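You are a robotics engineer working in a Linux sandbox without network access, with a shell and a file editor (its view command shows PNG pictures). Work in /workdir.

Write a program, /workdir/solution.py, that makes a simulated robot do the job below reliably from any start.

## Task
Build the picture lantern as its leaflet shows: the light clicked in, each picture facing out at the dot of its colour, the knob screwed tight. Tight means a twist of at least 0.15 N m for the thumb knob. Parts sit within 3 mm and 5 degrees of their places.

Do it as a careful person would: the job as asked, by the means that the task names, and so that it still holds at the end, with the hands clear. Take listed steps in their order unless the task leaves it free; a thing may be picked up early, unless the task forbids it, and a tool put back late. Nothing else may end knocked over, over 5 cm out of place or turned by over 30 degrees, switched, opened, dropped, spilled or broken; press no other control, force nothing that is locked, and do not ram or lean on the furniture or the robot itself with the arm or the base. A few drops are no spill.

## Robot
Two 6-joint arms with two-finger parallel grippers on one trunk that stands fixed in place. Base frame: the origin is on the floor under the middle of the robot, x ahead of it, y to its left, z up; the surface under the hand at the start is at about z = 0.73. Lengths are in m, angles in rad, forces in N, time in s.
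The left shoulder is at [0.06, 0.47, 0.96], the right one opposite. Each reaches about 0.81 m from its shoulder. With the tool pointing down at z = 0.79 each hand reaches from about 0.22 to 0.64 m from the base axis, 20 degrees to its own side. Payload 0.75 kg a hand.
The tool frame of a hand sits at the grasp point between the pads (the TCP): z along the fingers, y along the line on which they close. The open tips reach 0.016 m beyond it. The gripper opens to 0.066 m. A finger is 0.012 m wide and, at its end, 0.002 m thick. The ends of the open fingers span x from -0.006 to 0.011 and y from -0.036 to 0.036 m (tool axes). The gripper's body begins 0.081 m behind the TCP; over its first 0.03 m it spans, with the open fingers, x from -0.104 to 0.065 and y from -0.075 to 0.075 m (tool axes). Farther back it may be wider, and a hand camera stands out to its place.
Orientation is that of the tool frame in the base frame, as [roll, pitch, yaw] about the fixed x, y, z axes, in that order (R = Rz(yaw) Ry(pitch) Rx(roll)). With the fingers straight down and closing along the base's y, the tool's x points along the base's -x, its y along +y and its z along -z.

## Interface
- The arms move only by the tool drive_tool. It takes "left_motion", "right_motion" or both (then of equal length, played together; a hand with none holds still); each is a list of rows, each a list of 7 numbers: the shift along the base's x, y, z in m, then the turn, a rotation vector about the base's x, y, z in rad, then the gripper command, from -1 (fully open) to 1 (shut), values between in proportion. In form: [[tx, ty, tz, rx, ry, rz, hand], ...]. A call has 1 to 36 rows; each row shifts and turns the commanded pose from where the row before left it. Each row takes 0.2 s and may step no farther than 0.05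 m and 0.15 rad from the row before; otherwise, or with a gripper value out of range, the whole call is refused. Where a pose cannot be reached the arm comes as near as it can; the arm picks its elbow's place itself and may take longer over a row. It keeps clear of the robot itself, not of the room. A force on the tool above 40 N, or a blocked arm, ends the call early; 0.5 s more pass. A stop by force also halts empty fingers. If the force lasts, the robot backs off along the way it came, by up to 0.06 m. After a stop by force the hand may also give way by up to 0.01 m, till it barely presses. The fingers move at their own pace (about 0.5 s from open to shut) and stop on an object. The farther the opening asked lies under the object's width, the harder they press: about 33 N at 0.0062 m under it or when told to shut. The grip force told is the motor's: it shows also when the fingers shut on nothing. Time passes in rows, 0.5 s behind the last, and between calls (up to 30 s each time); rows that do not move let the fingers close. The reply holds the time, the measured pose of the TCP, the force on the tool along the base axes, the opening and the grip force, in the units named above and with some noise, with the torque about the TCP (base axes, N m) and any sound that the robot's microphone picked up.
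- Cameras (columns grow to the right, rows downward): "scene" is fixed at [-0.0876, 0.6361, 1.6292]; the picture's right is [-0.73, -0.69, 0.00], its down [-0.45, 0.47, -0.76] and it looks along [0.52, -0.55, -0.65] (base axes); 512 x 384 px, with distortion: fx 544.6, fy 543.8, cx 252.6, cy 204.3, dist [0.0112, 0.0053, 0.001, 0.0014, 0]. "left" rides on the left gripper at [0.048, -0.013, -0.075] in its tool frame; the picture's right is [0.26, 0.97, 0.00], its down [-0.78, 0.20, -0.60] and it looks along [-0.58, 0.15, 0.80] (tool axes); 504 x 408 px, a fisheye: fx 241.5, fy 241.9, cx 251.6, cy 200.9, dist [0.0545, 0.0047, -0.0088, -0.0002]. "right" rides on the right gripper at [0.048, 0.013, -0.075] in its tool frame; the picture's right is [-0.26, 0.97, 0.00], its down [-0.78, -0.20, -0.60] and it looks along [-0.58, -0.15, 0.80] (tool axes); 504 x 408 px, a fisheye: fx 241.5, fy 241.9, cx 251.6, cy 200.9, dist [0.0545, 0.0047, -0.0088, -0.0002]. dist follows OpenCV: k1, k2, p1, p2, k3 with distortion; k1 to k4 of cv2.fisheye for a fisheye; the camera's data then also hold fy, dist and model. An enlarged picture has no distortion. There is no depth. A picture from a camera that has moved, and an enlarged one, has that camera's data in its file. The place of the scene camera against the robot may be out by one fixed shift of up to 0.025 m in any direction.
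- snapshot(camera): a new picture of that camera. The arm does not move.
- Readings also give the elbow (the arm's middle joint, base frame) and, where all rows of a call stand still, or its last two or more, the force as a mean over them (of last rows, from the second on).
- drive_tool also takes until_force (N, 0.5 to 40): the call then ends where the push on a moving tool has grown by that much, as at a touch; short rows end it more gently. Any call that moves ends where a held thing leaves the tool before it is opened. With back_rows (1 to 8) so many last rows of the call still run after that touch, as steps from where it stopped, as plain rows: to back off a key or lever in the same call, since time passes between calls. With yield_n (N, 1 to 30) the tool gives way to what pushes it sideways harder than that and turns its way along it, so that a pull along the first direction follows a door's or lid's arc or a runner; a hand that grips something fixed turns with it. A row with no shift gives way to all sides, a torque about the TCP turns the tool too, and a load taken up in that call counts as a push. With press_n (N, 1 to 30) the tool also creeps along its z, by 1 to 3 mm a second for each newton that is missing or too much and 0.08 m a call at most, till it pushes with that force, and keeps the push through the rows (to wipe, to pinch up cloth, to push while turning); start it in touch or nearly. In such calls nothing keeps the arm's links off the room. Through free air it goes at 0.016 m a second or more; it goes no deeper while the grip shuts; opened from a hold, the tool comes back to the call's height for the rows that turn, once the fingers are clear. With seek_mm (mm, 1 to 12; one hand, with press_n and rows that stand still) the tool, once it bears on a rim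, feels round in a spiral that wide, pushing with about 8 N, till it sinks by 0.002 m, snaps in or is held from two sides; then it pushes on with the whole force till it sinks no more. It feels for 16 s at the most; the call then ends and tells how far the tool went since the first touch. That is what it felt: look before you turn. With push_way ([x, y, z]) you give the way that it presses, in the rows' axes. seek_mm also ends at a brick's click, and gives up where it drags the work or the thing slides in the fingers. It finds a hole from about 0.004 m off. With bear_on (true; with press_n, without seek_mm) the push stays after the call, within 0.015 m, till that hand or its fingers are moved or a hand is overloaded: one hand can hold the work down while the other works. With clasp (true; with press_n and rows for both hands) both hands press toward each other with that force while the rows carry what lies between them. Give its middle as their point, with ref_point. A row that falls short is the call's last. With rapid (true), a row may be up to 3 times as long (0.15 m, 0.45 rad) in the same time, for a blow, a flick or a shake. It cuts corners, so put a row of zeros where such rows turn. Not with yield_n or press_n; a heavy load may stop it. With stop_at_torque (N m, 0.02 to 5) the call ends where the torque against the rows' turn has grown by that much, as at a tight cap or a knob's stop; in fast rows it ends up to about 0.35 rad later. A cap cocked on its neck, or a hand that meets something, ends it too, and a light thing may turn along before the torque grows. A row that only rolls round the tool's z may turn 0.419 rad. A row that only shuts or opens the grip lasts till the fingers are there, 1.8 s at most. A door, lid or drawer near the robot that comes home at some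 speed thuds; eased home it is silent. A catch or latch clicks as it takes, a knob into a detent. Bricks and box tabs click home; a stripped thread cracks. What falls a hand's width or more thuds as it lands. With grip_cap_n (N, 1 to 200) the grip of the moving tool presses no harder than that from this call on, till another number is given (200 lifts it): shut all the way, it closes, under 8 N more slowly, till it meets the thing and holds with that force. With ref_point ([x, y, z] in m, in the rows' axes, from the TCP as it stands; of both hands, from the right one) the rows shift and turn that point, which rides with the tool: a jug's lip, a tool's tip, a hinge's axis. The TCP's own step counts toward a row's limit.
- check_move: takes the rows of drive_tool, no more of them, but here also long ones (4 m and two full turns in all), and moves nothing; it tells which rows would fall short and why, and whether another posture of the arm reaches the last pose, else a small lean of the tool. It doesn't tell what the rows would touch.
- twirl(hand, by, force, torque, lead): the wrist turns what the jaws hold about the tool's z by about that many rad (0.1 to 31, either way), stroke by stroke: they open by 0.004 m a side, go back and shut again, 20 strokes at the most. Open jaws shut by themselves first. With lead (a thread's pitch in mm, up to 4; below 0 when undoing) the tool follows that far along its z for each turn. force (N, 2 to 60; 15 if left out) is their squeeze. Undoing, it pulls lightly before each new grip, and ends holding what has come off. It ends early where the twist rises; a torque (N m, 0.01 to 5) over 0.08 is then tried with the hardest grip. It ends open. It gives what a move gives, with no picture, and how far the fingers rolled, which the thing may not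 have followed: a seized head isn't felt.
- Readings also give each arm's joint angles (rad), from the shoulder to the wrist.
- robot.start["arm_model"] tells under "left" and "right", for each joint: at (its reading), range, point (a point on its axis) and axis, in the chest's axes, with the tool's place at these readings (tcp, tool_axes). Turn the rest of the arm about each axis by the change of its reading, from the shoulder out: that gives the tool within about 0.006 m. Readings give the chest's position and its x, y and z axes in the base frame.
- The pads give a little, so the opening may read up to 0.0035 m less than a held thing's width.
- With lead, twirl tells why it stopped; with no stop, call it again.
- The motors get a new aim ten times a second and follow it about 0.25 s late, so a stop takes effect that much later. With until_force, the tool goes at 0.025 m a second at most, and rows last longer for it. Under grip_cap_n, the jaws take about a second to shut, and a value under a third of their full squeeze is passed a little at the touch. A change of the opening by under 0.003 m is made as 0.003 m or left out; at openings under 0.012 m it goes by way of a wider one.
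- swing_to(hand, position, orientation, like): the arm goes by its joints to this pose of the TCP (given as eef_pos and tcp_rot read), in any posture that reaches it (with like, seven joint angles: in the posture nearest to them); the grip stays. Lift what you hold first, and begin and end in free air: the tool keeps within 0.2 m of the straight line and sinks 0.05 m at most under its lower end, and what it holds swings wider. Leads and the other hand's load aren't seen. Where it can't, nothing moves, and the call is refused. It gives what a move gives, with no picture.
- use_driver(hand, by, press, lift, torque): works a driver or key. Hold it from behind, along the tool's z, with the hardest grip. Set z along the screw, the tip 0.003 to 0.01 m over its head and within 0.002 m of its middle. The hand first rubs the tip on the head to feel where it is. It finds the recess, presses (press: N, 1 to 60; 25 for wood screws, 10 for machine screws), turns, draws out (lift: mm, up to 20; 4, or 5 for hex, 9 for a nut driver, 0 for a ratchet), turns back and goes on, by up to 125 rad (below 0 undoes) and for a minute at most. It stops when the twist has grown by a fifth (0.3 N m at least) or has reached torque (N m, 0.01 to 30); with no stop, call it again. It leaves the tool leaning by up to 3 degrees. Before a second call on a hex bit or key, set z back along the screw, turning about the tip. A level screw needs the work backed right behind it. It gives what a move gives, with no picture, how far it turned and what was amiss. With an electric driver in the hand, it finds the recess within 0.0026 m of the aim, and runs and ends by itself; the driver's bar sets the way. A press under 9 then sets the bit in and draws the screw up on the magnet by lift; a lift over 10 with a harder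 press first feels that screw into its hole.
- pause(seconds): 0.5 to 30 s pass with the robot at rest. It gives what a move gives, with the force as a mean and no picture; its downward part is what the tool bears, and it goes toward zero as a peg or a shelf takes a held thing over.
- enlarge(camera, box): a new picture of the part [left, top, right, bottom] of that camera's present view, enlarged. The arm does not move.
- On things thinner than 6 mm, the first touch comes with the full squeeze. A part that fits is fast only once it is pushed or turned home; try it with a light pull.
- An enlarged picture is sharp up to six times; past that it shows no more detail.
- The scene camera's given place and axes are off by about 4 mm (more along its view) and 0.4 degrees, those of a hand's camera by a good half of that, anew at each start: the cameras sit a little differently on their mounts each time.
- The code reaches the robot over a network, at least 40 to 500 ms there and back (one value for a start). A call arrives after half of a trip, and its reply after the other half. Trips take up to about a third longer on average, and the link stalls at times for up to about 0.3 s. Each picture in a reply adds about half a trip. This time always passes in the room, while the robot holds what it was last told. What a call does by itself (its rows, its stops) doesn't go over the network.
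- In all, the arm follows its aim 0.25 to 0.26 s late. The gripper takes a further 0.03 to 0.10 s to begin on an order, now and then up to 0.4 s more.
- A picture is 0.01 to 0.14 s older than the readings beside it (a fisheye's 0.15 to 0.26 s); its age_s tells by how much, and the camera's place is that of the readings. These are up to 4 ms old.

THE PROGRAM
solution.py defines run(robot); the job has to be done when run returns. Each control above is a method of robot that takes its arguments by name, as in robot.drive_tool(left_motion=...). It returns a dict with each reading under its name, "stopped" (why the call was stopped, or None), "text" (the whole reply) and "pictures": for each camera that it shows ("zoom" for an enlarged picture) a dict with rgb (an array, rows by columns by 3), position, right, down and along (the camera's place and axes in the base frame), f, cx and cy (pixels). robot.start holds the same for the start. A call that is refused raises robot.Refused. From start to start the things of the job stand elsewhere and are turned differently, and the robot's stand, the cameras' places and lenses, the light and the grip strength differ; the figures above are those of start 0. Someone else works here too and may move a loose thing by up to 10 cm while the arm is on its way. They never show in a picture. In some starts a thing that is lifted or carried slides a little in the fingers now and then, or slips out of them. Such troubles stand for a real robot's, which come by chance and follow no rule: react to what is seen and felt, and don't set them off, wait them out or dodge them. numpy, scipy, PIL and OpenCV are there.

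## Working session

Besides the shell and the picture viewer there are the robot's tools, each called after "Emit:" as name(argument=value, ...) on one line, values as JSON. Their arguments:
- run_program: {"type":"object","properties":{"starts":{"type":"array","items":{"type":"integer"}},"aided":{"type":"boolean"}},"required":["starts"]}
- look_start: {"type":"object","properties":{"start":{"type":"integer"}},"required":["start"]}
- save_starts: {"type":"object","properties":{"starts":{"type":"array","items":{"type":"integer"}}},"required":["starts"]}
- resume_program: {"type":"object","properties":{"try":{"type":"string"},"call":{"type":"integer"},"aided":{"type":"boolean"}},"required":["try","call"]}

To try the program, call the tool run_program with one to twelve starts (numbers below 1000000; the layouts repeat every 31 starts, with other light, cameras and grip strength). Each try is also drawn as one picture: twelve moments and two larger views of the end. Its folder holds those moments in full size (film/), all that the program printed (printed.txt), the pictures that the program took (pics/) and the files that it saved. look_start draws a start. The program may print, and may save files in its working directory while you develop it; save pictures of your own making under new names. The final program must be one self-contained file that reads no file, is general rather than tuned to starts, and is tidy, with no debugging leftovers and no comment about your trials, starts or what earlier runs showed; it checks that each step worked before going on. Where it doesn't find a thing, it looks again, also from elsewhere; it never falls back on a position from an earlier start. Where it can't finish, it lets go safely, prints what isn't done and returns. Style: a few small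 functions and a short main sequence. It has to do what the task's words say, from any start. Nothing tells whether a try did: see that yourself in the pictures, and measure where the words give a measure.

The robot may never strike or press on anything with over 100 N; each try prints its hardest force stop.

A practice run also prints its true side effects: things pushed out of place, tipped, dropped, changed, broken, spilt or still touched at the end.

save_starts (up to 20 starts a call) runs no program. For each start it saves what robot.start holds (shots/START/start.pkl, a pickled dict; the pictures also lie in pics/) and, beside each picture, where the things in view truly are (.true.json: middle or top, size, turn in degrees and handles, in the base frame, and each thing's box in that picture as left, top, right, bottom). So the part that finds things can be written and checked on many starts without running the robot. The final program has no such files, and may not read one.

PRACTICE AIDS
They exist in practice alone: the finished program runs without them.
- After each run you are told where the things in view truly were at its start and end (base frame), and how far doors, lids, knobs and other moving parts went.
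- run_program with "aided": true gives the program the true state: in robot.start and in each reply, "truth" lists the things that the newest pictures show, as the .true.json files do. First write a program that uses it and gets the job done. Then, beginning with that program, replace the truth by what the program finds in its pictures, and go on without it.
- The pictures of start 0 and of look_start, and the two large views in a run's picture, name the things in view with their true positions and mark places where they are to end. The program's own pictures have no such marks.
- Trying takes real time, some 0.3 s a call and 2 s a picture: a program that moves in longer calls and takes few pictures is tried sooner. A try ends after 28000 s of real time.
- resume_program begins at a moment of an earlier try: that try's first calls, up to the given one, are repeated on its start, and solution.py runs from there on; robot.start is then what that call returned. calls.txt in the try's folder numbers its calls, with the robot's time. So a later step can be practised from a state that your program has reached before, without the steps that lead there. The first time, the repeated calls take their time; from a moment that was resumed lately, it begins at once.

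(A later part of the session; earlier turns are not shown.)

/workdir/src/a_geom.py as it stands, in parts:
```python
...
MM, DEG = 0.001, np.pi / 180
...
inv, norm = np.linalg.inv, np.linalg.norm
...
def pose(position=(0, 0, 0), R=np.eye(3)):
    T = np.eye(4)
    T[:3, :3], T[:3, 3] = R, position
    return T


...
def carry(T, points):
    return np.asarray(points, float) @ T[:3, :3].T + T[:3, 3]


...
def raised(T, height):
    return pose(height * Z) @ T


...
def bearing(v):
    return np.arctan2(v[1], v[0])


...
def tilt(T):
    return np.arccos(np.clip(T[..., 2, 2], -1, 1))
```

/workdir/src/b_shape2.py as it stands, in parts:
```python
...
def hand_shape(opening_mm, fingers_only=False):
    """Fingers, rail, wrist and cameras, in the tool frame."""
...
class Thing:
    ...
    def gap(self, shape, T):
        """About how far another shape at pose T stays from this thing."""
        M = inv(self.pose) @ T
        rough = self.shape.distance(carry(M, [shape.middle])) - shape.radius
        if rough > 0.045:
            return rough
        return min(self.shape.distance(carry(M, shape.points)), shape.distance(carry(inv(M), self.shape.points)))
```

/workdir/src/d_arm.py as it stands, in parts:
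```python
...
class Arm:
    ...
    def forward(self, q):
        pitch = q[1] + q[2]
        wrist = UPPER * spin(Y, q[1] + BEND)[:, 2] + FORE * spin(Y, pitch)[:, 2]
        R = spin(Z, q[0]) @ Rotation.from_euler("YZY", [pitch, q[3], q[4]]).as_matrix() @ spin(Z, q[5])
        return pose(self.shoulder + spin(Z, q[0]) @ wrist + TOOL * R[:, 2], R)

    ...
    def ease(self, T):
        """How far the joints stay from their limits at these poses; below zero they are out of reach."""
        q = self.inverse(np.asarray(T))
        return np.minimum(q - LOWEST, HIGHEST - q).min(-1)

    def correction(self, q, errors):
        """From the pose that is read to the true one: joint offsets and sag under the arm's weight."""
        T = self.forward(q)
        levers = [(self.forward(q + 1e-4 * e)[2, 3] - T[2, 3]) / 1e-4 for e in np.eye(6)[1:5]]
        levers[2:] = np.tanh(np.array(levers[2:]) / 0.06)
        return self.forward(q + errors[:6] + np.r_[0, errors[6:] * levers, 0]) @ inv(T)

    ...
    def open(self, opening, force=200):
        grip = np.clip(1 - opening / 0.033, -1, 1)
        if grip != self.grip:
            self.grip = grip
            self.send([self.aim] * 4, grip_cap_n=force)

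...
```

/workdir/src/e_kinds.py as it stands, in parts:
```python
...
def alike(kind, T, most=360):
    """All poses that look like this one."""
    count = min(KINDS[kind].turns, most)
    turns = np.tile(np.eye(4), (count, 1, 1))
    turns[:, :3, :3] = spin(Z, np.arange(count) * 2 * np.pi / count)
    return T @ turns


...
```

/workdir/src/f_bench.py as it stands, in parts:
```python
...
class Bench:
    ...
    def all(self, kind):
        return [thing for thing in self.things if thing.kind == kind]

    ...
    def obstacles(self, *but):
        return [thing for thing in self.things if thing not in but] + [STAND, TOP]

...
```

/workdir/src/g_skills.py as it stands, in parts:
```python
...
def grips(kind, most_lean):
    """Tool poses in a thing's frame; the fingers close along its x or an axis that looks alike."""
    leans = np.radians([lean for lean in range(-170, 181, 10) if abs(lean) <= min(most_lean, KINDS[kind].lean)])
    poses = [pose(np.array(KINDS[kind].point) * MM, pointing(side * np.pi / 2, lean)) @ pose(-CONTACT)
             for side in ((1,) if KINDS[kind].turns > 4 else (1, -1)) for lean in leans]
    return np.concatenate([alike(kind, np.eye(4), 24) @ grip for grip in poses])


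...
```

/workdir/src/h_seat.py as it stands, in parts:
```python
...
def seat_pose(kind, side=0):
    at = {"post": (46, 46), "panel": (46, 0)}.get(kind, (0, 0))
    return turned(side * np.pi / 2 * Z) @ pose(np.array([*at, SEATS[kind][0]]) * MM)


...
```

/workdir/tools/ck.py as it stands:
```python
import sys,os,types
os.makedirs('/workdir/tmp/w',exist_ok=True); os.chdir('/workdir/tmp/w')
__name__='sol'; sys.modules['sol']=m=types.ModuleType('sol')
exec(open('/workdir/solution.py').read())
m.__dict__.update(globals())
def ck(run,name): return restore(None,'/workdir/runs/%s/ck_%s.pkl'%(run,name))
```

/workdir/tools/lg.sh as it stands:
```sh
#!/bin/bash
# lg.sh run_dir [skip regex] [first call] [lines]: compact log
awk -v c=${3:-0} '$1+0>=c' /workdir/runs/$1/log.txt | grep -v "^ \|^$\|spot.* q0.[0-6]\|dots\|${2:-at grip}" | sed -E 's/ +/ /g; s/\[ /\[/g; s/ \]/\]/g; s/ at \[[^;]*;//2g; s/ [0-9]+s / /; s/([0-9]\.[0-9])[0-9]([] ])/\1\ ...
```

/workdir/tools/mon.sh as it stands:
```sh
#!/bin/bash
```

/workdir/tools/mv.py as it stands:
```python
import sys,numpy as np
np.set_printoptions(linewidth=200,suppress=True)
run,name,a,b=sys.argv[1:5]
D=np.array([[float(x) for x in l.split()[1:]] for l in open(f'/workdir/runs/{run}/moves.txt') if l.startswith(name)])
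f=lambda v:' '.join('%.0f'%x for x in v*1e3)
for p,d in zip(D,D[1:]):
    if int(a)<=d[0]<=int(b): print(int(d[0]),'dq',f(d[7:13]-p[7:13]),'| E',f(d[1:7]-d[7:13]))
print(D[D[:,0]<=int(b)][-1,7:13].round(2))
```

```bash
cd /workdir; pkill -f mon.sh; awk 'NR%12==0' tmp/mon.txt | tr '\n' ';'; for r in runs/038*; do echo == $r; grep "RETRY\|STOPPED" $r/log.txt | cut -c1-120 | head -8; tail -1 $r/ck.txt; done
```

```text
07:36 1148 1.71 15;07:48 1192 0.83 15;08:00 843 0.14 9;08:12 722 0.06 8;08:24 607 0.17 5;== runs/038_start1
293 468s RETRY Failure("the post isn't where it was") 
435 705s RETRY Failure("the post isn't where it was") 
508 827s RETRY Failure("the post isn't where it was") 
524 865s RETRY Failure("can't reach the post") 
away 1352 2195.8
== runs/038_start13
548 876s RETRY Failure("the panel doesn't sit right") 
638 1015s RETRY Failure("the panel doesn't sit right") 
730 1163s RETRY Failure("the panel doesn't sit right") 
1385 2294s STOPPED stopped in row 33 (right hand): the held thing left the tool; the commanded pose is now the measured 
1428 2364s STOPPED stopped in row 26 (right hand): the held thing left the tool; the commanded pose is now the measured 
1470 2435s STOPPED stopped in row 18 (right hand): the held thing left the tool; the commanded pose is now the measured 
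1515 2502s STOPPED stopped in row 10 (right hand): the torque grew by the amount asked; the commanded pose is now the me
away 1585 2594.2
== runs/038_start14
950 1265s RETRY Failure("can't reach the knob") 
958 1290s RETRY Failure("can't reach the knob") 
966 1314s RETRY Failure("can't reach the knob") 
974 1338s RETRY Failure("can't reach the knob") 
982 1362s RETRY Failure("can't reach the knob") 
roof 943 1249.4
== runs/038_start15
707 1233s STOPPED stopped in row 2 (left hand): the force on the tool passed its limit at 40 N (the readings are from af
707 1233s RETRY Failure('stopped in row 2 (left hand): the force on the tool passed its limit at 40 N (the readings are 
away 1187 2149.2
== runs/038_start19
101 180s RETRY Failure("can't reach the knob") 
115 219s RETRY Failure("can't reach the knob") 
129 260s RETRY Failure("can't reach the knob") 
143 300s RETRY Failure("can't reach the knob") 
157 342s RETRY Failure("can't reach the knob") 
find 95 167.5
== runs/038_start2
834 1426s RETRY Failure("can't reach the knob") 
842 1454s RETRY Failure("can't reach the knob") 
850 1482s RETRY Failure("can't reach the knob") 
858 1509s RETRY Failure("can't reach the knob") 
866 1537s RETRY Failure("can't reach the knob") 
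roof 827 1407.2
== runs/038_start4
729 1267s RETRY Failure('lost sight of the panel') 
887 1523s RETRY Failure("the panel doesn't sit right") 
976 1678s RETRY Failure('lost sight of the panel') 
1374 2401s RETRY Failure("can't get a good grip on the knob") 
1513 2683s RETRY Failure("can't get a good grip on the knob") 
1651 2966s RETRY Failure("can't get a good grip on the knob") 
1786 3246s RETRY Failure("can't get a good grip on the knob") 
1925 3532s RETRY Failure("can't get a good grip on the knob") 
roof 1233 2115.8
== runs/038_start5
378 701s RETRY Failure("can't find the kit") 
490 929s RETRY Failure("can't find the kit") 
575 1094s RETRY Failure("can't find the kit") 
675 1297s RETRY Failure("can't find the kit") 
716 1388s RETRY Failure("can't make out how the kit lies") 
globe 251 435.2
```

```bash
cd /workdir; for s in 1 2 4 5 13 14 15 19; do echo "== $s"; grep "spot.*knob.*True\|inspect.*knob\|plan knob" runs/038_start$s/log.txt | sed -E 's/ +/ /g' | cut -c1-100 | head -4; done; grep "inspect.*knob\|plan knob\|put " runs/038_start4/log.txt | sed -E 's/ +/ /g' | cut -c1-100 | sed -n 3,22p
```

```text
== 1
100 191s spot [100] knob q0.73 at [ 380.8 -596.3 745.9] tilt 45.8 yaw 1.2; 0.985 0.433 True
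101 191s spot [101] knob q0.59 at [ 450.7 -618.3 741. ] tilt 44.7 yaw -7.2; 0.986 0.87 True
102 191s spot [102] knob q0.81 at [494.8 30.2 742.3] tilt 42.2 yaw 0.5; 0.991 0.566 True
112 204s spot [112] knob q0.56 at [580.9 17.1 752.3] tilt 45.4 yaw -5.5; 0.99 0.189 True
== 2
75 182s spot [75] knob q0.52 at [457.9 -48.4 743.5] tilt 44.4 yaw -6.1; 0.928 0.453 True
76 182s spot [76] knob q0.74 at [514.2 -64.3 737.3] tilt 45.2 yaw -1.9; 0.6 0.051 True
77 182s spot [77] knob q0.67 at [512.4 -62.7 735.8] tilt 44.9 yaw 9.5; 0.452 0.152 True
85 198s spot [85] knob q0.93 at [ 425.9 -236.4 728.1] tilt 1.0 yaw 0.0; 0.985 0.803 True
== 4
90 224s spot [90] knob q0.93 at [ 490.6 -184.7 738. ] tilt 0.5 yaw -0.3; 0.985 0.734 True
1240 2133s inspect [1237, 1240] knob q0.95 at [ 496.5 -183.3 744.1] tilt 4.6 yaw 1.0;
1240 2133s plan knob right 0.057 4.595 0.0
1268 2186s inspect [1265, 1268] knob q0.97 at [ 364.5 -259.1 725.8] tilt 1.6 yaw 0.6;
== 5
82 174s spot [82] knob q0.62 at [571.1 -25.6 738.1] tilt 43.5 yaw -3.2; 0.645 0.174 True
83 174s spot [83] knob q0.62 at [514.1 -19.7 740.7] tilt 43.6 yaw -4.5; 0.925 0.333 True
84 174s spot [84] knob q0.60 at [553.3 -30.5 743.4] tilt 44.1 yaw -4.7; 0.991 0.368 True
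93 186s spot [93] knob q0.93 at [ 423.3 -115.8 725.9] tilt 1.5 yaw -0.3; 0.985 0.703 True
== 13
79 165s spot [79] knob q0.67 at [524.7 -40.6 740.1] tilt 45.0 yaw -3.2; 0.942 0.388 True
80 165s spot [80] knob q0.62 at [627.4 -34. 739. ] tilt 43.9 yaw -2.5; 0.86 0.272 True
81 165s spot [81] knob q0.64 at [586.2 -42.8 745.3] tilt 44.6 yaw -3.0; 0.991 0.311 True
91 179s spot [91] knob q0.65 at [503.3 -18.2 740.5] tilt 43.9 yaw -8.0; 0.888 0.389 True
== 14
97 188s spot [97] knob q0.73 at [505.4 -23.9 741.4] tilt 45.0 yaw -4.5; 0.925 0.545 True
98 188s spot [98] knob q0.65 at [545.8 -39.5 741.4] tilt 44.3 yaw -6.8; 0.935 0.58 True
99 188s spot [99] knob q0.47 at [542.7 -46.2 747.5] tilt 42.5 yaw -5.1; 0.985 0.508 True
108 198s spot [108] knob q0.33 at [516.5 -5.3 754.3] tilt 43.4 yaw 8.8; 0.808 0.136 True
== 15
97 217s spot [97] knob q0.61 at [528.7 -50. 745.2] tilt 46.3 yaw 2.3; 0.855 0.0 True
98 217s spot [98] knob q0.47 at [525.1 -59. 730.3] tilt 46.4 yaw 3.1; 0.71 0.122 True
99 217s spot [99] knob q0.65 at [630. -59.8 741.6] tilt 45.0 yaw -5.1; 0.664 0.239 True
111 235s spot [111] knob q0.93 at [ 418.4 -236.4 726.4] tilt 0.8 yaw -0.1; 0.985 0.682 True
== 19
77 151s spot [77] knob q0.77 at [ 364.2 -558.6 752.5] tilt 88.7 yaw -28.8; 0.991 0.581 True
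78 151s spot [78] knob q0.67 at [509.8 5.5 738.3] tilt 42.5 yaw -1.5; 0.794 0.553 True
79 151s spot [79] knob q0.44 at [ 499.1 -619.7 737.2] tilt 90.2 yaw -101.6; 0.987 0.882 True
87 160s spot [87] knob q0.81 at [409.6 -16.6 749.7] tilt 90.5 yaw -4.8; 0.623 0.104 True
1240 2133s plan knob right 0.057 4.595 0.0
1258 2163s put [ 3.95 2.54 0.6 8.99 -14.35 -3.47]
1268 2186s inspect [1265, 1268] knob q0.97 at [ 364.5 -259.1 725.8] tilt 1.6 yaw 0.6;
1274 2204s inspect [1271, 1274] knob q0.96 at [ 364.9 -259. 725.7] tilt 0.6 yaw 151.1;
1274 2204s plan knob right 0.014 0.631 0.0
1292 2234s put [ 0.12 -1.06 -0.21 -1.07 -2.99 6.07]
1302 2256s inspect [1299, 1302] knob q0.97 at [ 359.3 -222.6 726.6] tilt 4.4 yaw 0.4;
1308 2273s inspect [1305, 1308] knob q0.97 at [ 359.1 -222.3 726.8] tilt 7.0 yaw 1.0;
1308 2273s plan knob right 0.083 6.956 0.0
1327 2304s put [ 1.29 1.93 0.25 -0.61 -0.57 -0.74]
1337 2327s inspect [1334, 1337] knob q0.96 at [ 361.7 -260. 726.2] tilt 0.4 yaw 60.8;
1343 2345s inspect [1340, 1343] knob q0.96 at [ 361.5 -259.6 726.1] tilt 0.6 yaw 62.1;
1343 2345s plan knob right 0.014 0.567 0.0
1364 2379s put [ 0.13 0.88 1.02 -1.11 0.29 7.31]
1374 2401s inspect [1371, 1374] knob q0.97 at [ 360.5 -219.3 726.3] tilt 4.4 yaw -1.7;
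1382 2422s inspect [1379, 1382] knob q0.97 at [ 360.4 -219.7 726.8] tilt 4.5 yaw 0.6;
1382 2422s plan knob right 0.051 4.473 0.0
1402 2454s put [-1.2 -1.65 1.03 -3.61 8.3 -1.11]
1412 2477s inspect [1409, 1412] knob q0.96 at [ 359.3 -262.8 726. ] tilt 0.7 yaw 0.5;
1418 2495s inspect [1415, 1418] knob q0.96 at [ 359.2 -262.8 726.1] tilt 0.8 yaw 61.2;
```

```bash
cd /workdir && for s in 2 14 19; do echo "== $s"; grep "inspect.*knob\|plan knob" runs/038_start$s/log.txt | sed -E 's/ +/ /g' | cut -c1-100 | head -3; done
cat > tmp/a.py <<'E'
exec(open('/workdir/tools/ck.py').read())
for run,name in (('038_start2','roof'),('038_start14','roof'),('038_start4','roof'),('037_start8','roof'),('038_start15','roof')):
    b=ck(run,name); knob,=b.all('knob')
    print(run,'base',b.base.pose[:3,3],'knob',knob.pose[:3,3],tilt(knob.pose)/DEG)
    G=grips('knob',0); seats=b.base.pose@alike('knob',seat_pose('knob'),24)
    for arm in b.arms:
        print('  ',arm.name,'pick',arm.ease(knob.pose@G).max().round(2),[arm.ease(raised(knob.pose@G,h)).max().round(2) for h in (0.04,0.06)],'seat',[arm.ease(raised(seats[0]@G,h)).max().round(2) for h in (0,0.034,0.06)])
E
python3 tmp/a.py | sed 's/np.float64//g'
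```

```text
== 2
834 1426s inspect [831, 834] knob q0.95 at [ 426.4 -237. 730. ] tilt 1.4 yaw 0.6;
842 1454s inspect [839, 842] knob q0.95 at [ 426.8 -236.5 727.3] tilt 2.0 yaw 105.4;
850 1482s inspect [847, 850] knob q0.95 at [ 426.8 -236.4 727.4] tilt 1.5 yaw 1.9;
== 14
950 1265s inspect [947, 950] knob q0.97 at [ 405.1 -122.6 749.2] tilt 176.1 yaw 176.8;
950 1265s plan knob right 3.274 51.619 40.0
958 1290s inspect [955, 958] knob q0.97 at [ 405. -122.5 749.2] tilt 175.9 yaw 177.8;
== 19
101 180s inspect [98, 101] knob q0.97 at [415.2 -3.9 747.6] tilt 178.3 yaw 178.1;
115 219s inspect [112, 115] knob q0.98 at [414.6 -4. 747.4] tilt 177.3 yaw -179.1;
129 260s inspect [126, 129] knob q0.97 at [414.1 -3.7 747.6] tilt 176.5 yaw -179.4;
038_start2 base [0.29 0.03 0.73] knob [ 0.43 -0.24  0.73] 1.0346022143384146
   left pick -0.25 [(-0.25), (-0.25)] seat [(0.67), (0.7), (0.63)]
   right pick 0.52 [(0.61), (0.66)] seat [(0.45), (0.35), (0.25)]
038_start14 base [0.31 0.03 0.73] knob [ 0.4  -0.12  0.75] 179.78884897430618
   left pick -1.24 [(-1.24), (-1.24)] seat [(0.67), (0.7), (0.63)]
   right pick -1.24 [(-1.24), (-1.24)] seat [(0.36), (0.25), (0.12)]
038_start4 base [0.3  0.04 0.73] knob [ 0.49 -0.18  0.74] 0.5065443641171928
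   left pick -0.25 [(-0.25), (-0.25)] seat [(0.72), (0.75), (0.67)]
   right pick 0.39 [(0.47), (0.5)] seat [(0.29), (0.16), (-0.01)]
037_start8 base [0.29 0.03 0.73] knob [ 0.45 -0.18  0.74] 91.22928810879348
   left pick -0.46 [(-0.41), (-0.38)] seat [(0.69), (0.72), (0.64)]
   right pick -0.49 [(-0.49), (-0.49)] seat [(0.44), (0.34), (0.24)]
038_start15 base [0.3  0.03 0.73] knob [ 0.42 -0.24  0.73] 0.759946513990813
   left pick -0.25 [(-0.25), (-0.25)] seat [(0.66), (0.69), (0.61)]
   right pick 0.5 [(0.6), (0.65)] seat [(0.44), (0.34), (0.24)]
```

```bash
cd /workdir && cat > tmp/a.py <<'E'
exec(open('/workdir/tools/ck.py').read())
b=ck('038_start2','roof'); knob,=b.all('knob')
hand=hand_shape(51)
for t in b.things:
    if t.carrier is None: print(t.kind,(t.pose[:3,3]*1e3).round(),round(tilt(t.pose)/DEG),round(bearing(t.pose[:3,0])/DEG))
for g in grips('knob',0)[::2]:
    T=raised(knob.pose@g,0.006)
    print([(o.kind,round(o.gap(hand,T)*1e3,1)) for o in b.obstacles(knob) if o.gap(hand,T)<0.008])
E
python3 tmp/a.py | sed 's/np.float64//g'; grep "spot.*tray" runs/038_start*/log.txt | sed -E 's/ +/ /g' | cut -c1-130 | grep -v "q0.[0-6]"
```

```text
base [291.  29. 730.] 0 62
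rack [547. 301. 731.] 0 -5
knob [ 426. -236.  728.] 1 0
tray [ 543. -253.  737.] 4 -3
[('tray', (-7.6)), ('table', (6.4))]
[('tray', (-8.4)), ('table', (6.4))]
[('tray', (-8.5)), ('table', (6.2))]
[('tray', (-4.9)), ('table', (6.1))]
[('tray', (-7.2)), ('table', (6.1))]
[('tray', (-8.2)), ('table', (6.1))]
[('tray', (-8.4)), ('table', (6.3))]
[('tray', (-7.6)), ('table', (6.3))]
[('tray', (-7.3)), ('table', (6.1))]
[('tray', (-2.5)), ('table', (6.1))]
[('tray', (-8.2)), ('table', (6.1))]
[('tray', (-8.1)), ('table', (6.2))]
runs/038_start1/log.txt:103 191s spot [103] tray q0.83 at [ 552.7 -206.1 732.6] tilt 3.2 yaw 0.4; 0.346 0.688 True
runs/038_start1/log.txt:113 204s spot [113] tray q0.92 at [ 555.7 -208.2 727.5] tilt 3.5 yaw -1.9; 0.677 0.824 True
runs/038_start13/log.txt:82 165s spot [82] tray q0.93 at [ 548.7 -247.3 729.2] tilt 0.7 yaw 1.5; 0.442 0.664 True
runs/038_start13/log.txt:93 179s spot [93] tray q0.96 at [ 550.4 -247.7 728.3] tilt 0.2 yaw 1.2; 0.822 0.715 True
runs/038_start14/log.txt:100 188s spot [100] tray q0.91 at [ 553.2 -234.8 730.9] tilt 0.3 yaw 177.3; 0.379 0.843 True
runs/038_start14/log.txt:111 198s spot [111] tray q0.79 at [ 550.5 -241. 735.4] tilt 4.4 yaw 176.1; 0.825 0.802 True
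runs/038_start15/log.txt:100 217s spot [100] tray q0.84 at [ 545.5 -253.8 731.7] tilt 1.8 yaw 1.1; 0.387 0.663 True
runs/038_start15/log.txt:112 235s spot [112] tray q0.93 at [ 553.6 -245.8 728.6] tilt 0.4 yaw 0.2; 0.814 0.813 True
runs/038_start19/log.txt:80 151s spot [80] tray q0.79 at [ 548.5 -151.6 721.6] tilt 4.4 yaw 175.5; 0.319 0.532 True
runs/038_start19/log.txt:90 160s spot [90] tray q0.90 at [ 544.6 -152.7 731.9] tilt 1.9 yaw -1.5; 0.706 0.758 True
runs/038_start2/log.txt:78 182s spot [78] tray q0.94 at [ 552.8 -245.4 730.5] tilt 0.5 yaw -0.3; 0.491 0.856 True
runs/038_start2/log.txt:86 198s spot [86] tray q0.79 at [ 543. -252.7 737.1] tilt 3.7 yaw -3.3; 0.625 0.851 True
runs/038_start4/log.txt:91 224s spot [91] tray q0.93 at [ 548.6 -244.6 724.9] tilt 1.2 yaw 0.2; 0.413 0.784 True
runs/038_start4/log.txt:101 239s spot [101] tray q0.96 at [ 554.8 -246.9 728.8] tilt 0.7 yaw -0.0; 0.825 0.784 True
runs/038_start5/log.txt:85 174s spot [85] tray q0.95 at [ 556.1 -242.4 729.6] tilt 0.7 yaw 0.1; 0.476 0.758 True
runs/038_start5/log.txt:94 186s spot [94] tray q0.85 at [ 552.3 -248.3 729.3] tilt 0.4 yaw 177.2; 0.717 0.798 True
```

```bash
cd /workdir && bash tools/lg.sh 038_start5 "zzz" 251 16; python3 tools/mv.py 038_start5 left 260 275 | cut -c1-120; for s in 1 2 4 13 14 15; do grep -A6 "CHECKPOINT globe" runs/038_start$s/log.txt | grep "plan\|hauled"  | sed -E 's/ +/ /g' | cut -c1-100; done
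```

```text
251 obs at [291.4 28.7 769.7] tilt 1.5 yaw 109.7; base q0.9 mis [-1.1 -3.4 1.4] [(0.97)]
251 released [-0.1 0.4 0.2 12.4 13.2 1.9]
251 CHECKPOINT globe 251
251 plan post left 0.044 0.4 0.49
255 refit [255] post q0.9 at [478. 317.1 737.6] tilt 0.4 yaw -3.4; [-8.2 -0.2 0.8 -2.0 -2.8 -60.7]
257 refit [257] post q0.8 at [478.1 317.3 737.7] tilt 0.4 yaw -3.4; [0.0 0.1 0.1 -0.2 -0.0 -0.7]
260 at grip [0.1 -0.1 0.7 -0.0 2.6 -5.3]
261 shut 17.2 28.6 [0.9 -0.8 1.5 -0.2 -2.4 -5.3]
262 hauled [5.4 -4.6 5.6 -9.6 -12.7 -0.9]
272 inspect [269, 272] kit q0.6 at [503.8 324.4 728.2] tilt 0.3 yaw -7.8;
279 spot [279] kit q0.8 at [503.1 324.7 729.6] tilt 0.6 yaw -8.0; 0.679 0.122 True
285 inspect [282, 285] kit q0.6 at [503.5 324.5 728.9] tilt 0.4 yaw -7.9;
292 spot [292] kit q0.8 at [502.8 324.5 729.4] tilt 0.6 yaw -7.9; 0.687 0.134 True
298 inspect [295, 298] kit q0.6 at [503.7 325.2 729.] tilt 0.4 yaw -7.9;
309 route 0.0 0 0
345 spot [345] kit q-0.0 at [582.8 -309.6 733.5] tilt 3.2 yaw -67.2; 0.749 0.072 True
260 dq -0 -5 0 1 -6 -1 | E -10 -37 -0 14 -11 -15
261 dq -2 -1 -1 2 -3 -3 | E -8 -36 1 12 -8 -13
262 dq 84 -158 261 -9 -118 91 | E 2 -33 12 22 -12 -13
263 dq 5 -2 7 2 -1 2 | E -3 -31 5 21 -11 -15
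264 dq -0 -35 -11 0 31 -2 | E -1 -28 -13 15 -4 -9
265 dq 1 -78 -40 3 119 3 | E -0 -29 -12 13 -5 -13
266 dq -1 -2 -1 2 0 -4 | E 0 -27 -11 11 -6 -9
267 dq -767 -415 -134 598 484 -1290 | E -12 -15 -9 19 10 -7
268 dq -5 55 203 37 -188 -131 | E -8 1 -7 16 11 -9
270 dq 1088 81 -437 -865 254 2637 | E 6 -14 -7 -9 -13 13
271 dq 3 -28 101 -20 -106 30 | E 8 -31 6 -13 -14 18
273 dq -345 -13 306 261 -406 -1087 | E -15 -26 2 19 -10 -19
274 dq -101 10 64 98 -85 -286 | E -8 -7 2 13 -10 -13
[-0.38 -0.06  1.97  0.07  0.94 -0.32]
289 460s plan post left 0.033 0.156 0.156
218 420s plan post left 0.041 0.34 0.34
228 441s hauled [ 2.85 -3.8 3.85 -6.09 -5.81 2.32]
290 576s plan post left 0.046 0.352 0.352
300 600s hauled [ 3.59 -4.94 4.73 -5.8 -8.28 -5.24]
286 508s plan post left 0.041 0.332 0.332
297 528s hauled [ 4.66 -4.83 5.03 -6.86 -8.97 -5.91]
358 501s plan post left 0.041 0.217 0.217
368 518s hauled [ 2.88 -4.8 2.13 -4.51 -5.39 2.14]
307 584s plan post left 0.034 0.346 0.346
317 608s hauled [ 1.88 -7.11 3.81 -3.19 -10.36 -9.49]
```

```bash
cd /workdir && ls runs/038_start5/o | sed -n '/^02[5-9]/p' | grep png | head; cat tools/mont.py | head -20
```

```text
0251_observe_globe_55.png
0255_refit_post_56.png
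0257_refit_post_57.png
0272_inspect_kit_58.png
0276_spot_kit_59.png
0279_spot_kit_60.png
0285_inspect_kit_61.png
0289_spot_kit_62.png
0292_spot_kit_63.png
0298_inspect_kit_64.png
import sys
from PIL import Image, ImageDraw
out=sys.argv[1]; cols=int(sys.argv[2]); sc=float(sys.argv[3]); fs=sys.argv[4:]
ims=[Image.open(f).convert('RGB') for f in fs]
ims=[i.resize((int(i.width*sc),int(i.height*sc)),Image.LANCZOS) for i in ims]
w=max(i.width for i in ims); h=max(i.height for i in ims)
M=Image.new('RGB',(w*cols,h*((len(ims)+cols-1)//cols)))
for k,i in enumerate(ims):
    ImageDraw.Draw(i).text((2,2),'/'.join(fs[k].split('/')[-3:]).replace('/pics',''),fill=(255,255,0))
    M.paste(i,(w*(k%cols),h*(k//cols)))
M.save(out)
```

```bash
cd /workdir && python3 tools/mont.py tmp/m.png 2 0.8 runs/038_start5/o/0257_refit_post_57.png runs/038_start5/o/0272_inspect_kit_58.png; grep "inspect.*kit\|rack parts" runs/038_start5/log.txt | head -3 | sed -E 's/ +/ /g;s/np.float64//g' | cut -c1-130; bash tools/lg.sh 038_start1 "enter\|sink\|obs\|align" 289 60 | head -48
```

```text
70 163s inspect [67, 70] kit q0.91 at [556.3 287.5 729.3] tilt 0.5 yaw 0.1;
70 163s rack parts [(0.85), (0.83), (0.82), (0.84), (0.93), (0.94), (0.93), (0.93)]
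272 477s inspect [269, 272] kit q0.66 at [503.8 324.4 728.2] tilt 0.3 yaw -7.8;
289 released [1.4 0.4 1.0 -38.3 33.2 7.6]
289 CHECKPOINT globe 289
289 plan post left 0.033 0.156 0.156
293 refit [293] post q0.2 at [472.9 365.9 731.4] tilt 0.5 yaw 0.1; [-4.5 -0.6 -3.9 -0.2 -8.6 -6.3]
293 RETRY Failure("the post isn't where it was") 
306 inspect [303, 306] kit q0.5 at [533.1 325.2 717.9] tilt 0.9 yaw -7.9;
313 spot [313] kit q0.7 at [522.8 324.8 729.1] tilt 0.4 yaw -8.6; 0.883 0.194 True
319 inspect [316, 319] kit q0.7 at [523.7 324.6 727.6] tilt 0.1 yaw -8.7;
319 rack parts [(-0.3), (0.78), (0.79), (0.81), (0.92), (0.91), (0.86), (0.92)]
319 plan post left 0.013 0.144 0.144
323 refit [323] post q0.9 at [458.8 365.8 736.2] tilt 0.3 yaw -8.6; [-0.2 0.9 0.9 -3.1 2.2 1.7]
325 refit [325] post q0.9 at [459.1 365.6 736.2] tilt 0.4 yaw -8.7; [0.2 -0.2 -0.0 -1.5 0.1 -1.5]
328 at grip [-0.4 -0.1 -0.0 -4.9 6.1 0.0]
329 shut 17.3 26.1 [0.7 -0.4 1.0 -7.4 1.5 -0.1]
330 hauled [6.0 -6.3 4.8 -8.0 -19.0 -5.4]
340 inspect [337, 340] kit q0.8 at [516.5 331.6 728.1] tilt 0.2 yaw -9.5;
340 rack parts [(0.79), (0.74), (0.8), (0.93), (0.92), (0.88), (0.94)]
340 CHECKPOINT drag 340
346 inspect [343, 346] post q0.6 at [383.6 231.2 721.6] tilt 88.2 yaw 8.6;
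352 spot [352] post q0.7 at [449.4 317. 729.4] tilt 0.2 yaw -6.6; 0.162 0.917 True
361 spot [361] post q0.7 at [387.2 234.3 732.1] tilt 89.7 yaw 69.7; 0.533 0.0 True
363 spot [363] post q0.8 at [433.9 245.6 733.6] tilt 89.9 yaw 100.5; 0.359 0.0 True
368 spot [368] post q0.7 at [513.8 -311.9 736.7] tilt 90.1 yaw -141.2; 0.155 0.0 True
369 spot [369] post q0.8 at [566.5 -338. 738.2] tilt 89.8 yaw 30.9; 0.519 0.081 True
378 spot [378] post q0.9 at [455.6 381.7 728.6] tilt 0.4 yaw 35.7; 0.232 0.986 True
379 spot [379] post q0.7 at [440.8 414.1 767.4] tilt 0.3 yaw 33.8; 0.414 0.822 True
383 spot [383] post q0.7 at [573.8 -347.6 724.7] tilt 89.8 yaw 109.9; 0.502 0.0 True
384 spot [384] post q0.7 at [654.5 -404.2 735.5] tilt 91.2 yaw -59.5; 0.324 0.344 True
385 spot [385] post q0.7 at [490.9 -351.6 713.] tilt 90.2 yaw 142.9; 0.6 0.0 True
388 spot [388] post q0.9 at [443.7 314.4 735.] tilt 0.3 yaw 80.6; 0.313 1.0 True
393 inspect [390, 393] post q0.9 at [445.2 314.3 734.4] tilt 0.6 yaw 81.1;
393 plan post left 0.058 0.588 0.232
397 refit [397] post q0.8 at [443.5 314.5 736.1] tilt 0.3 yaw -9.1; [-1.7 0.2 1.6 3.7 3.2 -2.6]
399 refit [399] post q0.8 at [443.8 314.7 736.2] tilt 0.4 yaw -9.1; [0.3 0.2 0.0 0.7 -1.6 -0.1]
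401 at grip [-1.2 0.2 -0.4 1.2 8.9 1.8]
402 shut 17.0 26.4 [-0.9 0.3 -0.5 3.2 7.6 -0.1]
405 refit [405] post q0.8 at [443.4 315.2 775.8] tilt 0.3 yaw -8.6; [-0.0 -0.0 -0.0 -5.1 -1.3 9.6]
408 refit [408] base q0.9 at [293.7 27.9 728.4] tilt 0.1 yaw -0.8; [-0.8 -0.1 -1.2 -0.4 1.7 -0.6]
411 refit [411] post q0.8 at [338.3 76.7 782.1] tilt 0.4 yaw -90.8; [-0.3 0.6 -0.3 9.9 3.7 -3.7]
426 seated? [0.0 0.4 -0.1 2.6 2.8 0.5]
431 released [-0.0 0.2 0.2 -0.2 1.7 1.2]
431 CHECKPOINT post0 431
431 plan post left 0.043 0.222 0.118
435 refit [435] post q0.1 at [437.6 318.2 733.8] tilt 2.0 yaw -9.1; [-4.9 4.6 -2.0 35.1 -17.4 6.4]
435 RETRY Failure("the post isn't where it was") 
445 inspect [442, 445] kit q0.7 at [517.7 331.9 727.1] tilt 0.2 yaw -9.6;
445 rack parts [(-0.03), (0.73), (0.81), (0.91), (0.91), (0.85), (0.92)]
451 inspect [448, 451] post q0.0 at [435.7 336.8 736.6] tilt 1.8 yaw 33.7;
```

View /workdir/tmp/m.png

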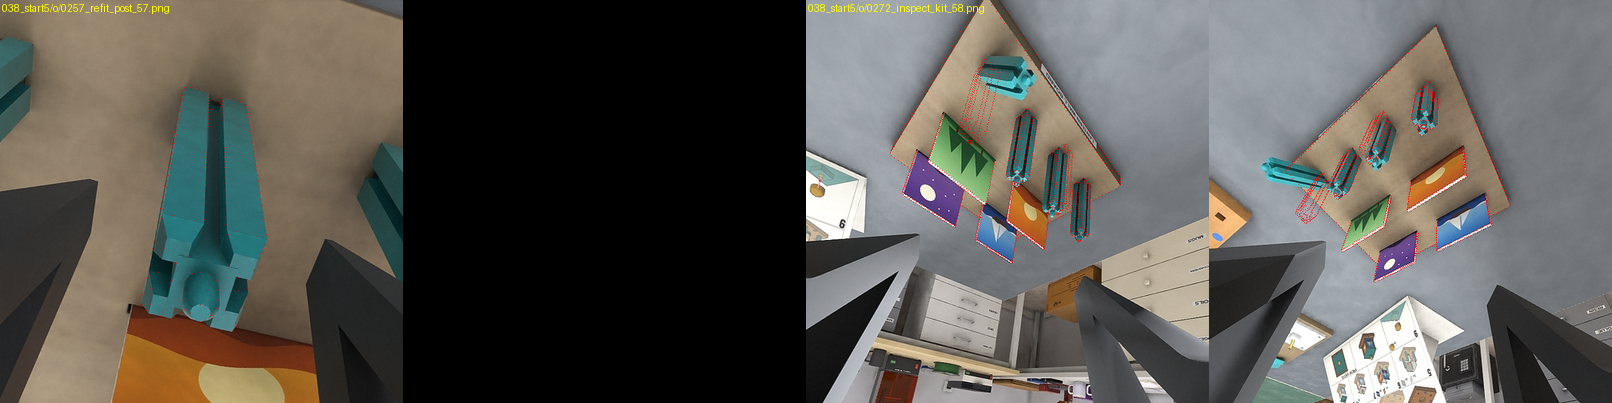

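```bash
cd /workdir && for s in 5 1 13 14 2 15 4; do echo "== $s"; grep "plan base\|hauled\|route" runs/038_start$s/log.txt | sed -E 's/ +/ /g' | cut -c1-100 | head -4; done; bash tools/lg.sh 038_start5 "spot\|enter\|sink\|obs\|align" 94 22
```

```text
== 5
94 186s plan base left 1.072 9.993 9.993
106 213s hauled [ 7.22 8.07 -0.74 0.63 0.63 19.49]
262 456s hauled [ 5.41 -4.63 5.67 -9.68 -12.76 -0.99]
309 568s route 0.02 0 0
== 1
159 278s plan base left 0.598 10.032 10.032
171 306s hauled [10.97 5.96 -1.37 4.26 -2.26 32.18]
330 549s hauled [ 6.05 -6.36 4.84 -8.05 -19.09 -5.46]
626 1038s route 0.02 0 0.92
== 13
127 248s plan base left 1.691 20.006 20.006
143 279s hauled [10.15 5.42 0.34 4.89 -6.25 30.47]
297 528s hauled [ 4.66 -4.83 5.03 -6.86 -8.97 -5.91]
733 1174s route 0.02 0 0
== 14
233 334s plan base left 2.331 30.083 30.083
248 361s hauled [20.98 10.77 5.71 -7.95 -8.7 51.82]
304 434s route 0.02 0 0
314 447s route 0.02 0 0
== 2
57 142s route 0.02 1 0
61 161s route 0.02 0 0
86 198s plan base left 0.731 0.006 0.006
99 229s hauled [ 6.83 5.2 -2.56 1.03 -0.26 25.49]
== 15
173 349s plan base left 2.089 30.022 30.022
185 380s hauled [ 21.07 13.18 7.16 -13.57 -16.22 42.67]
188 386s plan base left 0.146 1.22 0.024
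200 413s hauled [ 9.99 4.3 -1.88 1.09 3.71 18. ]
== 4
170 379s plan base left 1.033 20.026 20.026
182 404s hauled [10.04 5.7 0.56 2. -9.6 21.35]
300 600s hauled [ 3.59 -4.94 4.73 -5.8 -8.28 -5.24]
761 1340s route 0.02 0 1.04
94 CHECKPOINT find 94
94 plan base left 1.072 9.993 9.993
97 refit [97] base q0.9 at [549. 60.4 731.] tilt 0.4 yaw -9.2; [-1.4 -1.1 1.0 -4.6 4.8 -2.1]
99 refit [99] base q0.9 at [549. 60.6 731.2] tilt 0.4 yaw -9.3; [0.0 0.2 0.1 0.3 0.2 -0.4]
101 at grip [0.8 -1.0 0.7 1.5 -6.7 -1.2]
102 shut 52.3 28.8 [1.7 -0.7 0.4 1.4 -7.8 2.7]
106 hauled [7.2 8.0 -0.7 0.6 0.6 19.4]
115 inspect [112, 115] base q0.9 at [290.6 33. 728.7] tilt 0.5 yaw 81.7;
115 CHECKPOINT base 115
121 inspect [118, 121] at [491.4 -331.7 736.3] tilt 3.1 yaw 0.5;
121 plan light right 0.128 3.074 0.483
124 refit [124] at [491.2 -331.7 739.6] tilt 0.4 yaw 90.5; [-0.1 0.0 3.2 1.9 -46.5 -0.2]
127 refit [127] at [491.2 -332.1 739.8] tilt 0.3 yaw 90.9; [0.0 -0.4 0.1 -3.3 -2.8 6.5]
129 at grip [-0.9 -0.7 0.5 2.8 2.9 -1.7]
130 shut 42.1 29.1 [-1.1 -0.2 -0.6 4.0 0.9 10.1]
133 refit [133] at [491.1 -331. 779.6] tilt 0.1 yaw 90.5; [0.0 -0.0 -0.3 -1.1 0.0 -3.9]
136 refit [136] base q0.9 at [291.2 32.6 729.3] tilt 0.2 yaw -8.3; [0.5 -0.3 -1.5 6.2 8.2 -0.4]
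139 refit [139] at [288.9 32.3 779.] tilt 0.9 yaw 140.9; [0.1 -0.0 -1.4 -11.1 7.1 -12.9]
155 seated? [0.7 0.0 7.2 -1.4 -42.6 0.0]
160 released [0.0 -0.4 7.3 -19.4 -19.2 -1.8]
165 press 4 [-2.0 0.2 5.0] False
166 press 7 [-4.0 0.6 3.3] False
```

```bash
cd /workdir && cat > tmp/a.py <<'E'
exec(open('/workdir/tools/ck.py').read())
for run,lo,hi in (('038_start5',94,116),('038_start1',159,180)):
    b=ck(run,'find'); arm=b.left; posts=b.all('post')
    for l in open('/workdir/runs/%s/moves.txt'%run):
        w=l.split()
        if w[0]=='left' and lo<=int(w[1])<=hi:
            q=np.array(w[8:14],float); T=arm.forward(q); T=arm.correction(q,arm.errors)@T
            h=hand_shape(round(float(w[20])*1e3))
            p=inv(T)@np.r_[carry(posts[0].pose,0.1*Z),1]
            print(run[4:],w[1],(T[:3,3]*1e3).round(),'q',q.round(2),'gap',[round(float(p.gap(h,T))*1e3) for p in posts[:2]],'post top in tool',(p[:3]*1e3).round(),'F',np.array(w[14:17],float).round())
E
python3 tmp/a.py; ls runs/038_start5/film runs/038_start1/film | tr '\n' ' '
```

```text
start5 95 [548. 107. 894.] q [-0.65  0.94  0.63  0.04  1.41 -0.51] gap [51, 92] post top in tool [83. 80. 42.] F [-0. -0.  1.]
start5 96 [548. 110. 822.] q [-0.65  0.97  0.81  0.05  1.21 -0.53] gap [30, 53] post top in tool [ 70.  76. -28.] F [ 1. -1.  2.]
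start5 98 [553. 112. 788.] q [-0.64  1.03  0.8   0.05  1.15 -0.53] gap [29, 50] post top in tool [ 69.  74. -62.] F [-8.  6.  2.]
start5 100 [556. 109. 772.] q [-0.65  1.08  0.76  0.06  1.14 -0.53] gap [30, 52] post top in tool [ 69.  76. -79.] F [-7.  6.  2.]
start5 101 [557. 108. 764.] q [-0.65  1.1   0.74  0.06  1.13 -0.53] gap [29, 53] post top in tool [ 70.  77. -87.] F [-4.  3.  1.]
start5 102 [558. 108. 764.] q [-0.65  1.11  0.73  0.06  1.14 -0.54] gap [29, 53] post top in tool [ 70.  77. -87.] F [ 1. -0.  3.]
start5 103 [513. 121. 762.] q [-0.68  0.91  1.13  0.09  0.94 -0.64] gap [-4, 47] post top in tool [ 21.  73. -79.] F [10. -4.  0.]
start5 104 [457. 123. 763.] q [-0.75  0.78  1.41  0.13  0.81 -0.75] gap [7, 48] post top in tool [-34.  79. -69.] F [ 7. -2.  1.]
start5 105 [397. 119. 762.] q [-0.85  0.68  1.62  0.16  0.72 -0.87] gap [51, 63] post top in tool [-91.  90. -58.] F [ 6. -3.  0.]
start5 106 [300.  81. 762.] q [-1.07  0.62  1.73  0.2   0.69 -1.13] gap [94, 122] post top in tool [-180.  142.  -43.] F [ 5. -2.  0.]
start5 107 [292.  77. 763.] q [-1.09  0.62  1.73  0.2   0.7  -1.12] gap [101, 127] post top in tool [-185.  150.  -41.] F [ 1. -0. -3.]
start5 108 [288.  80. 775.] q [-1.1   0.58  1.75  0.18  0.73 -1.11] gap [102, 129] post top in tool [-186.  148.  -30.] F [ 2. -3. -4.]
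start5 109 [283.  81. 815.] q [-1.11  0.49  1.75  0.16  0.82 -1.1 ] gap [49, 49] post top in tool [-185.  147.   11.] F [ 2. -5. -3.]
start5 110 [283.  81. 816.] q [-1.11  0.49  1.75  0.16  0.82 -1.1 ] gap [49, 49] post top in tool [-185.  147.   11.] F [ 2. -4. -2.]
start5 111 [232.  54. 957.] q [-1.24  0.26  1.6   0.14  1.15 -0.93] gap [106, 106] post top in tool [-156.  228.  154.] F [-0. -1. -2.]
start5 113 [297. 111. 945.] q [-0.9   0.19  1.73 -0.23  1.06  0.78] gap [74, 74] post top in tool [116. 189.  78.] F [ 3. -5. -1.]
start5 114 [308. 118. 948.] q [-0.84  0.18  1.75 -0.3   1.04  1.04] gap [77, 77] post top in tool [142. 159.  73.] F [ 3. -4.  1.]
start1 160 [552. 165. 910.] q [-0.58  0.79  0.85  0.06  1.32 -0.6 ] gap [61, 94] post top in tool [88. 78. 62.] F [-8.  7. -1.]
start1 161 [552. 164. 824.] q [-0.58  0.85  1.04  0.07  1.05 -0.63] gap [36, 56] post top in tool [ 74.  79. -26.] F [ 2. -1.  2.]
start1 163 [557. 164. 786.] q [-0.57  0.92  1.03  0.06  0.98 -0.62] gap [34, 55] post top in tool [ 73.  79. -64.] F [-8.  4.  2.]
start1 165 [561. 162. 771.] q [-0.57  0.96  1.01  0.06  0.96 -0.62] gap [36, 56] post top in tool [ 74.  80. -80.] F [-6.  2.  1.]
start1 166 [562. 163. 762.] q [-0.57  0.98  0.99  0.07  0.96 -0.63] gap [34, 55] post top in tool [ 73.  80. -88.] F [-6.  3.  2.]
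start1 167 [562. 163. 762.] q [-0.57  0.98  0.99  0.07  0.96 -0.63] gap [35, 56] post top in tool [ 73.  81. -88.] F [-1.  0.  4.]
start1 168 [512. 172. 761.] q [-0.61  0.82  1.32  0.1   0.8  -0.74] gap [-3, 50] post top in tool [ 21.  75. -79.] F [10. -3. -4.]
start1 169 [451. 171. 762.] q [-0.69  0.69  1.59  0.15  0.68 -0.87] gap [11, 51] post top in tool [-40.  76. -67.] F [ 7. -2. -3.]
start1 170 [387. 168. 761.] q [-0.8   0.59  1.8   0.18  0.59 -1.  ] gap [46, 61] post top in tool [-102.   81.  -57.] F [ 7. -3. -4.]
start1 171 [297.  79. 761.] q [-1.09  0.63  1.7   0.2   0.69 -1.31] gap [130, 79] post top in tool [-191.  170.  -41.] F [2. 7. 1.]
start1 172 [287.  73. 761.] q [-1.11  0.63  1.7   0.2   0.69 -1.3 ] gap [139, 85] post top in tool [-196.  180.  -40.] F [-2.  5.  1.]
start1 173 [287.  70. 775.] q [-1.12  0.61  1.7   0.2   0.71 -1.3 ] gap [143, 89] post top in tool [-194.  183.  -26.] F [ 1. -2. -2.]
start1 174 [278.  72. 813.] q [-1.13  0.51  1.7   0.18  0.8  -1.3 ] gap [46, 87] post top in tool [-197.  180.   13.] F [ 2. -5. -2.]
start1 175 [278.  72. 813.] q [-1.13  0.51  1.71  0.18  0.8  -1.3 ] gap [47, 87] post top in tool [-197.  180.   14.] F [ 2. -4. -2.]
start1 176 [194.  67. 938.] q [-1.4   0.16  1.84  0.38  0.92 -1.28] gap [155, 155] post top in tool [-143.  273.  171.] F [ 2. -5. -1.]
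start1 178 [299. 115. 940.] q [-0.89  0.19  1.76 -0.24  0.98  0.76] gap [72, 72] post top in tool [161. 174.  65.] F [-2.  2.  0.]
start1 179 [311. 117. 947.] q [-0.84  0.19  1.74 -0.32  0.99  1.01] gap [79, 79] post top in tool [187. 138.  59.] F [-2.  2. -1.]
runs/038_start1/film: 00_0s.png 01_46s.png 02_121s.png 03_202s.png 04_320s.png 05_496s.png 06_762s.png 07_940s.png 08_1159s.png 09_1428s.png 10_1855s.png 11_2196s.png  runs/038_start5/film: 00_0s.png 01_40s.png 02_97s.png 03_152s.png 04_218s.png 05_306s.png 06_486s.png 07_684s.png 08_853s.png 09_1006s.png 10_1248s.png 11_1401s.png 
```

```bash
cd /workdir && bash tools/lg.sh 038_start13 "refit\|inspect\|at grip\|obs" 470 75 | cut -c1-110
```

```text
470 plan panel left 0.159 0.143 0.913
483 shut 1.8 32.9 [-1.2 0.7 -3.8 -0.1 4.8 -0.7]
496 align [0.3 -3.7 0.3 -0.8 3.0 -14.3] change [-0.4 -0.1 -0.0 0.7 1.1 -2.7]
496 enter 15.018 [0.3 -3.7 -0.8 3.0]
497 enter 13.519 [-0.0 -1.5 8.2 2.8]
498 enter 13.512 [0.7 -1.2 9.2 -0.1]
499 enter 12.111 [0.9 -0.9 9.3 -2.0]
500 enter 8.705 [-0.2 0.6 16.3 1.1]
501 enter 8.203 [0.4 0.8 18.2 -1.9]
502 enter 4.697 [-0.3 0.3 17.2 0.0]
503 enter 1.607 [-1.3 3.3 16.1 0.8]
504 enter 0.425 [-0.5 2.1 11.1 -3.9]
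505 enter -2.265 [0.7 0.7 6.1 -8.9]
506 enter -3.159 [0.9 1. 6.1 -10.9]
507 enter -5.027 [0.6 -0.9 1.1 -10.8]
508 enter -8.038 [-0.1 -2.3 -0.9 -8.0]
509 enter -7.644 [-0.9 -0.4 6. -6.1]
510 enter -7.847 [-0.8 -0.4 6. -6.1]
511 enter -8.953 [2.9 0.7 11.0 -21.5]
514 grooves [-0.1 -1.0 82.2 0.5 -0.6 74.0]
515 enter -27.503 [-2.3 2.0 -3.3 12.1]
516 enter -31.609 [-1.1 1.0 -10.4 11.4]
517 enter -34.129 [1.2 2.0 -6.6 3.3]
520 grooves [0.8 -0.2 49.1 -0.1 -0.2 50.9]
521 enter -47.085 [-3.5 -2.4 -3.3 7.9]
522 enter -48.955 [-0.8 -1.4 5.7 -0.9]
523 enter -51.873 [-0.6 -1.6 7.6 -4.9]
524 enter -56.149 [0.2 0.4 15.6 -11.8]
525 enter -57.146 [0.8 0.8 17.6 -14.8]
526 enter -60.562 [1.0 0.3 17.6 -18.8]
527 enter -64.165 [0.1 0.0 17.5 -16.8]
528 enter -67.847 [0.5 0.0 15.4 -16.8]
529 enter -72.442 [0.8 -0.1 15.3 -16.9]
530 enter -77.5 [0.4 -0.2 16.3 -19.0]
531 enter -81.214 [0.4 -0.6 17.1 -20.0]
532 enter -83.018 [0.7 -0.6 17.1 -22.0]
533 enter -85.191 [1.3 -0.7 22.0 -20.8]
534 enter -85.473 [2.6 -0.7 24.0 -25.9]
535 enter -86.141 [3.3 -0.4 28.9 -27.8]
536 enter -86.713 [3.9 -0.5 31.1 -28.8]
537 enter -87.451 [4.1 -0.3 37.1 -26.0]
538 enter -88.153 [3.9 -0.3 40.1 -24.9]
541 seated? [7.3 4.2 0.1 31.0 -37.0 14.3]
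546 released [-12.8 -0.8 16.9 14.1 19.3 18.2]
548 released [-12.2 -0.5 17.6 11.2 0.3 11.2]
548 RETRY Failure("the panel doesn't sit right") 
558 rack parts [(0.92), (0.93), (0.94)]
570 plan panel right 0.145 2.0 0.627
578 shut 2.0 33.1 [-0.7 0.9 -0.0 0.3 -2.2 0.5]
592 align [-0.5 -1.2 0.5 -3.9 5.3 5.7] change [-0.5 -0.1 0.2 -0.8 -0.9 0.4]
592 enter 15.386 [-0.5 -1.3 -3.9 5.3]
593 enter 14.189 [0.0 0.1 3.0 3.8]
594 enter 13.705 [0.1 0.2 5.0 3.7]
595 enter 12.4 [-0.4 0.2 5.1 6.1]
596 enter 10.919 [-0.4 0.1 6.1 8.0]
597 enter 10.119 [-0.5 -0.2 5.1 8.3]
598 enter 8.2 [-0.2 -0.4 5.2 8.5]
599 enter 8.151 [-0.6 0.1 9.2 10.5]
600 enter 7.0 [-1.4 0.2 8.3 13.5]
601 enter 3.946 [-0.4 -0.1 8.4 11.6]
602 enter -0.159 [1.0 2.6 8.4 8.6]
603 enter -1.072 [0.4 1.2 3.4 12.3]
604 enter -2.682 [0.3 1.1 3.5 13.2]
605 enter -3.683 [0.1 1.1 3.5 13.4]
606 enter -5.578 [0.1 0.6 3.5 15.2]
607 enter -8.293 [1.4 -0.9 1.6 13.1]
610 grooves [0.3 0.0 82.4 0.2 0.4 75.1]
611 enter -14.394 [-0.7 0.3 0.6 3.6]
612 enter -17.014 [-2.7 1.6 2.7 8.7]
613 enter -19.818 [-2.6 1.8 4.8 8.7]
614 enter -25.109 [-1.8 1.0 2.9 8.6]
615 enter -28.995 [-1.5 0.3 -4.0 4.8]
616 enter -33.606 [-0.2 0.4 -4.0 -1.3]
619 grooves [0.9 -0.6 51.2 0.3 -0.6 51.3]
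620 enter -43.545 [0.0 -0.3 -3.4 1.6]
```

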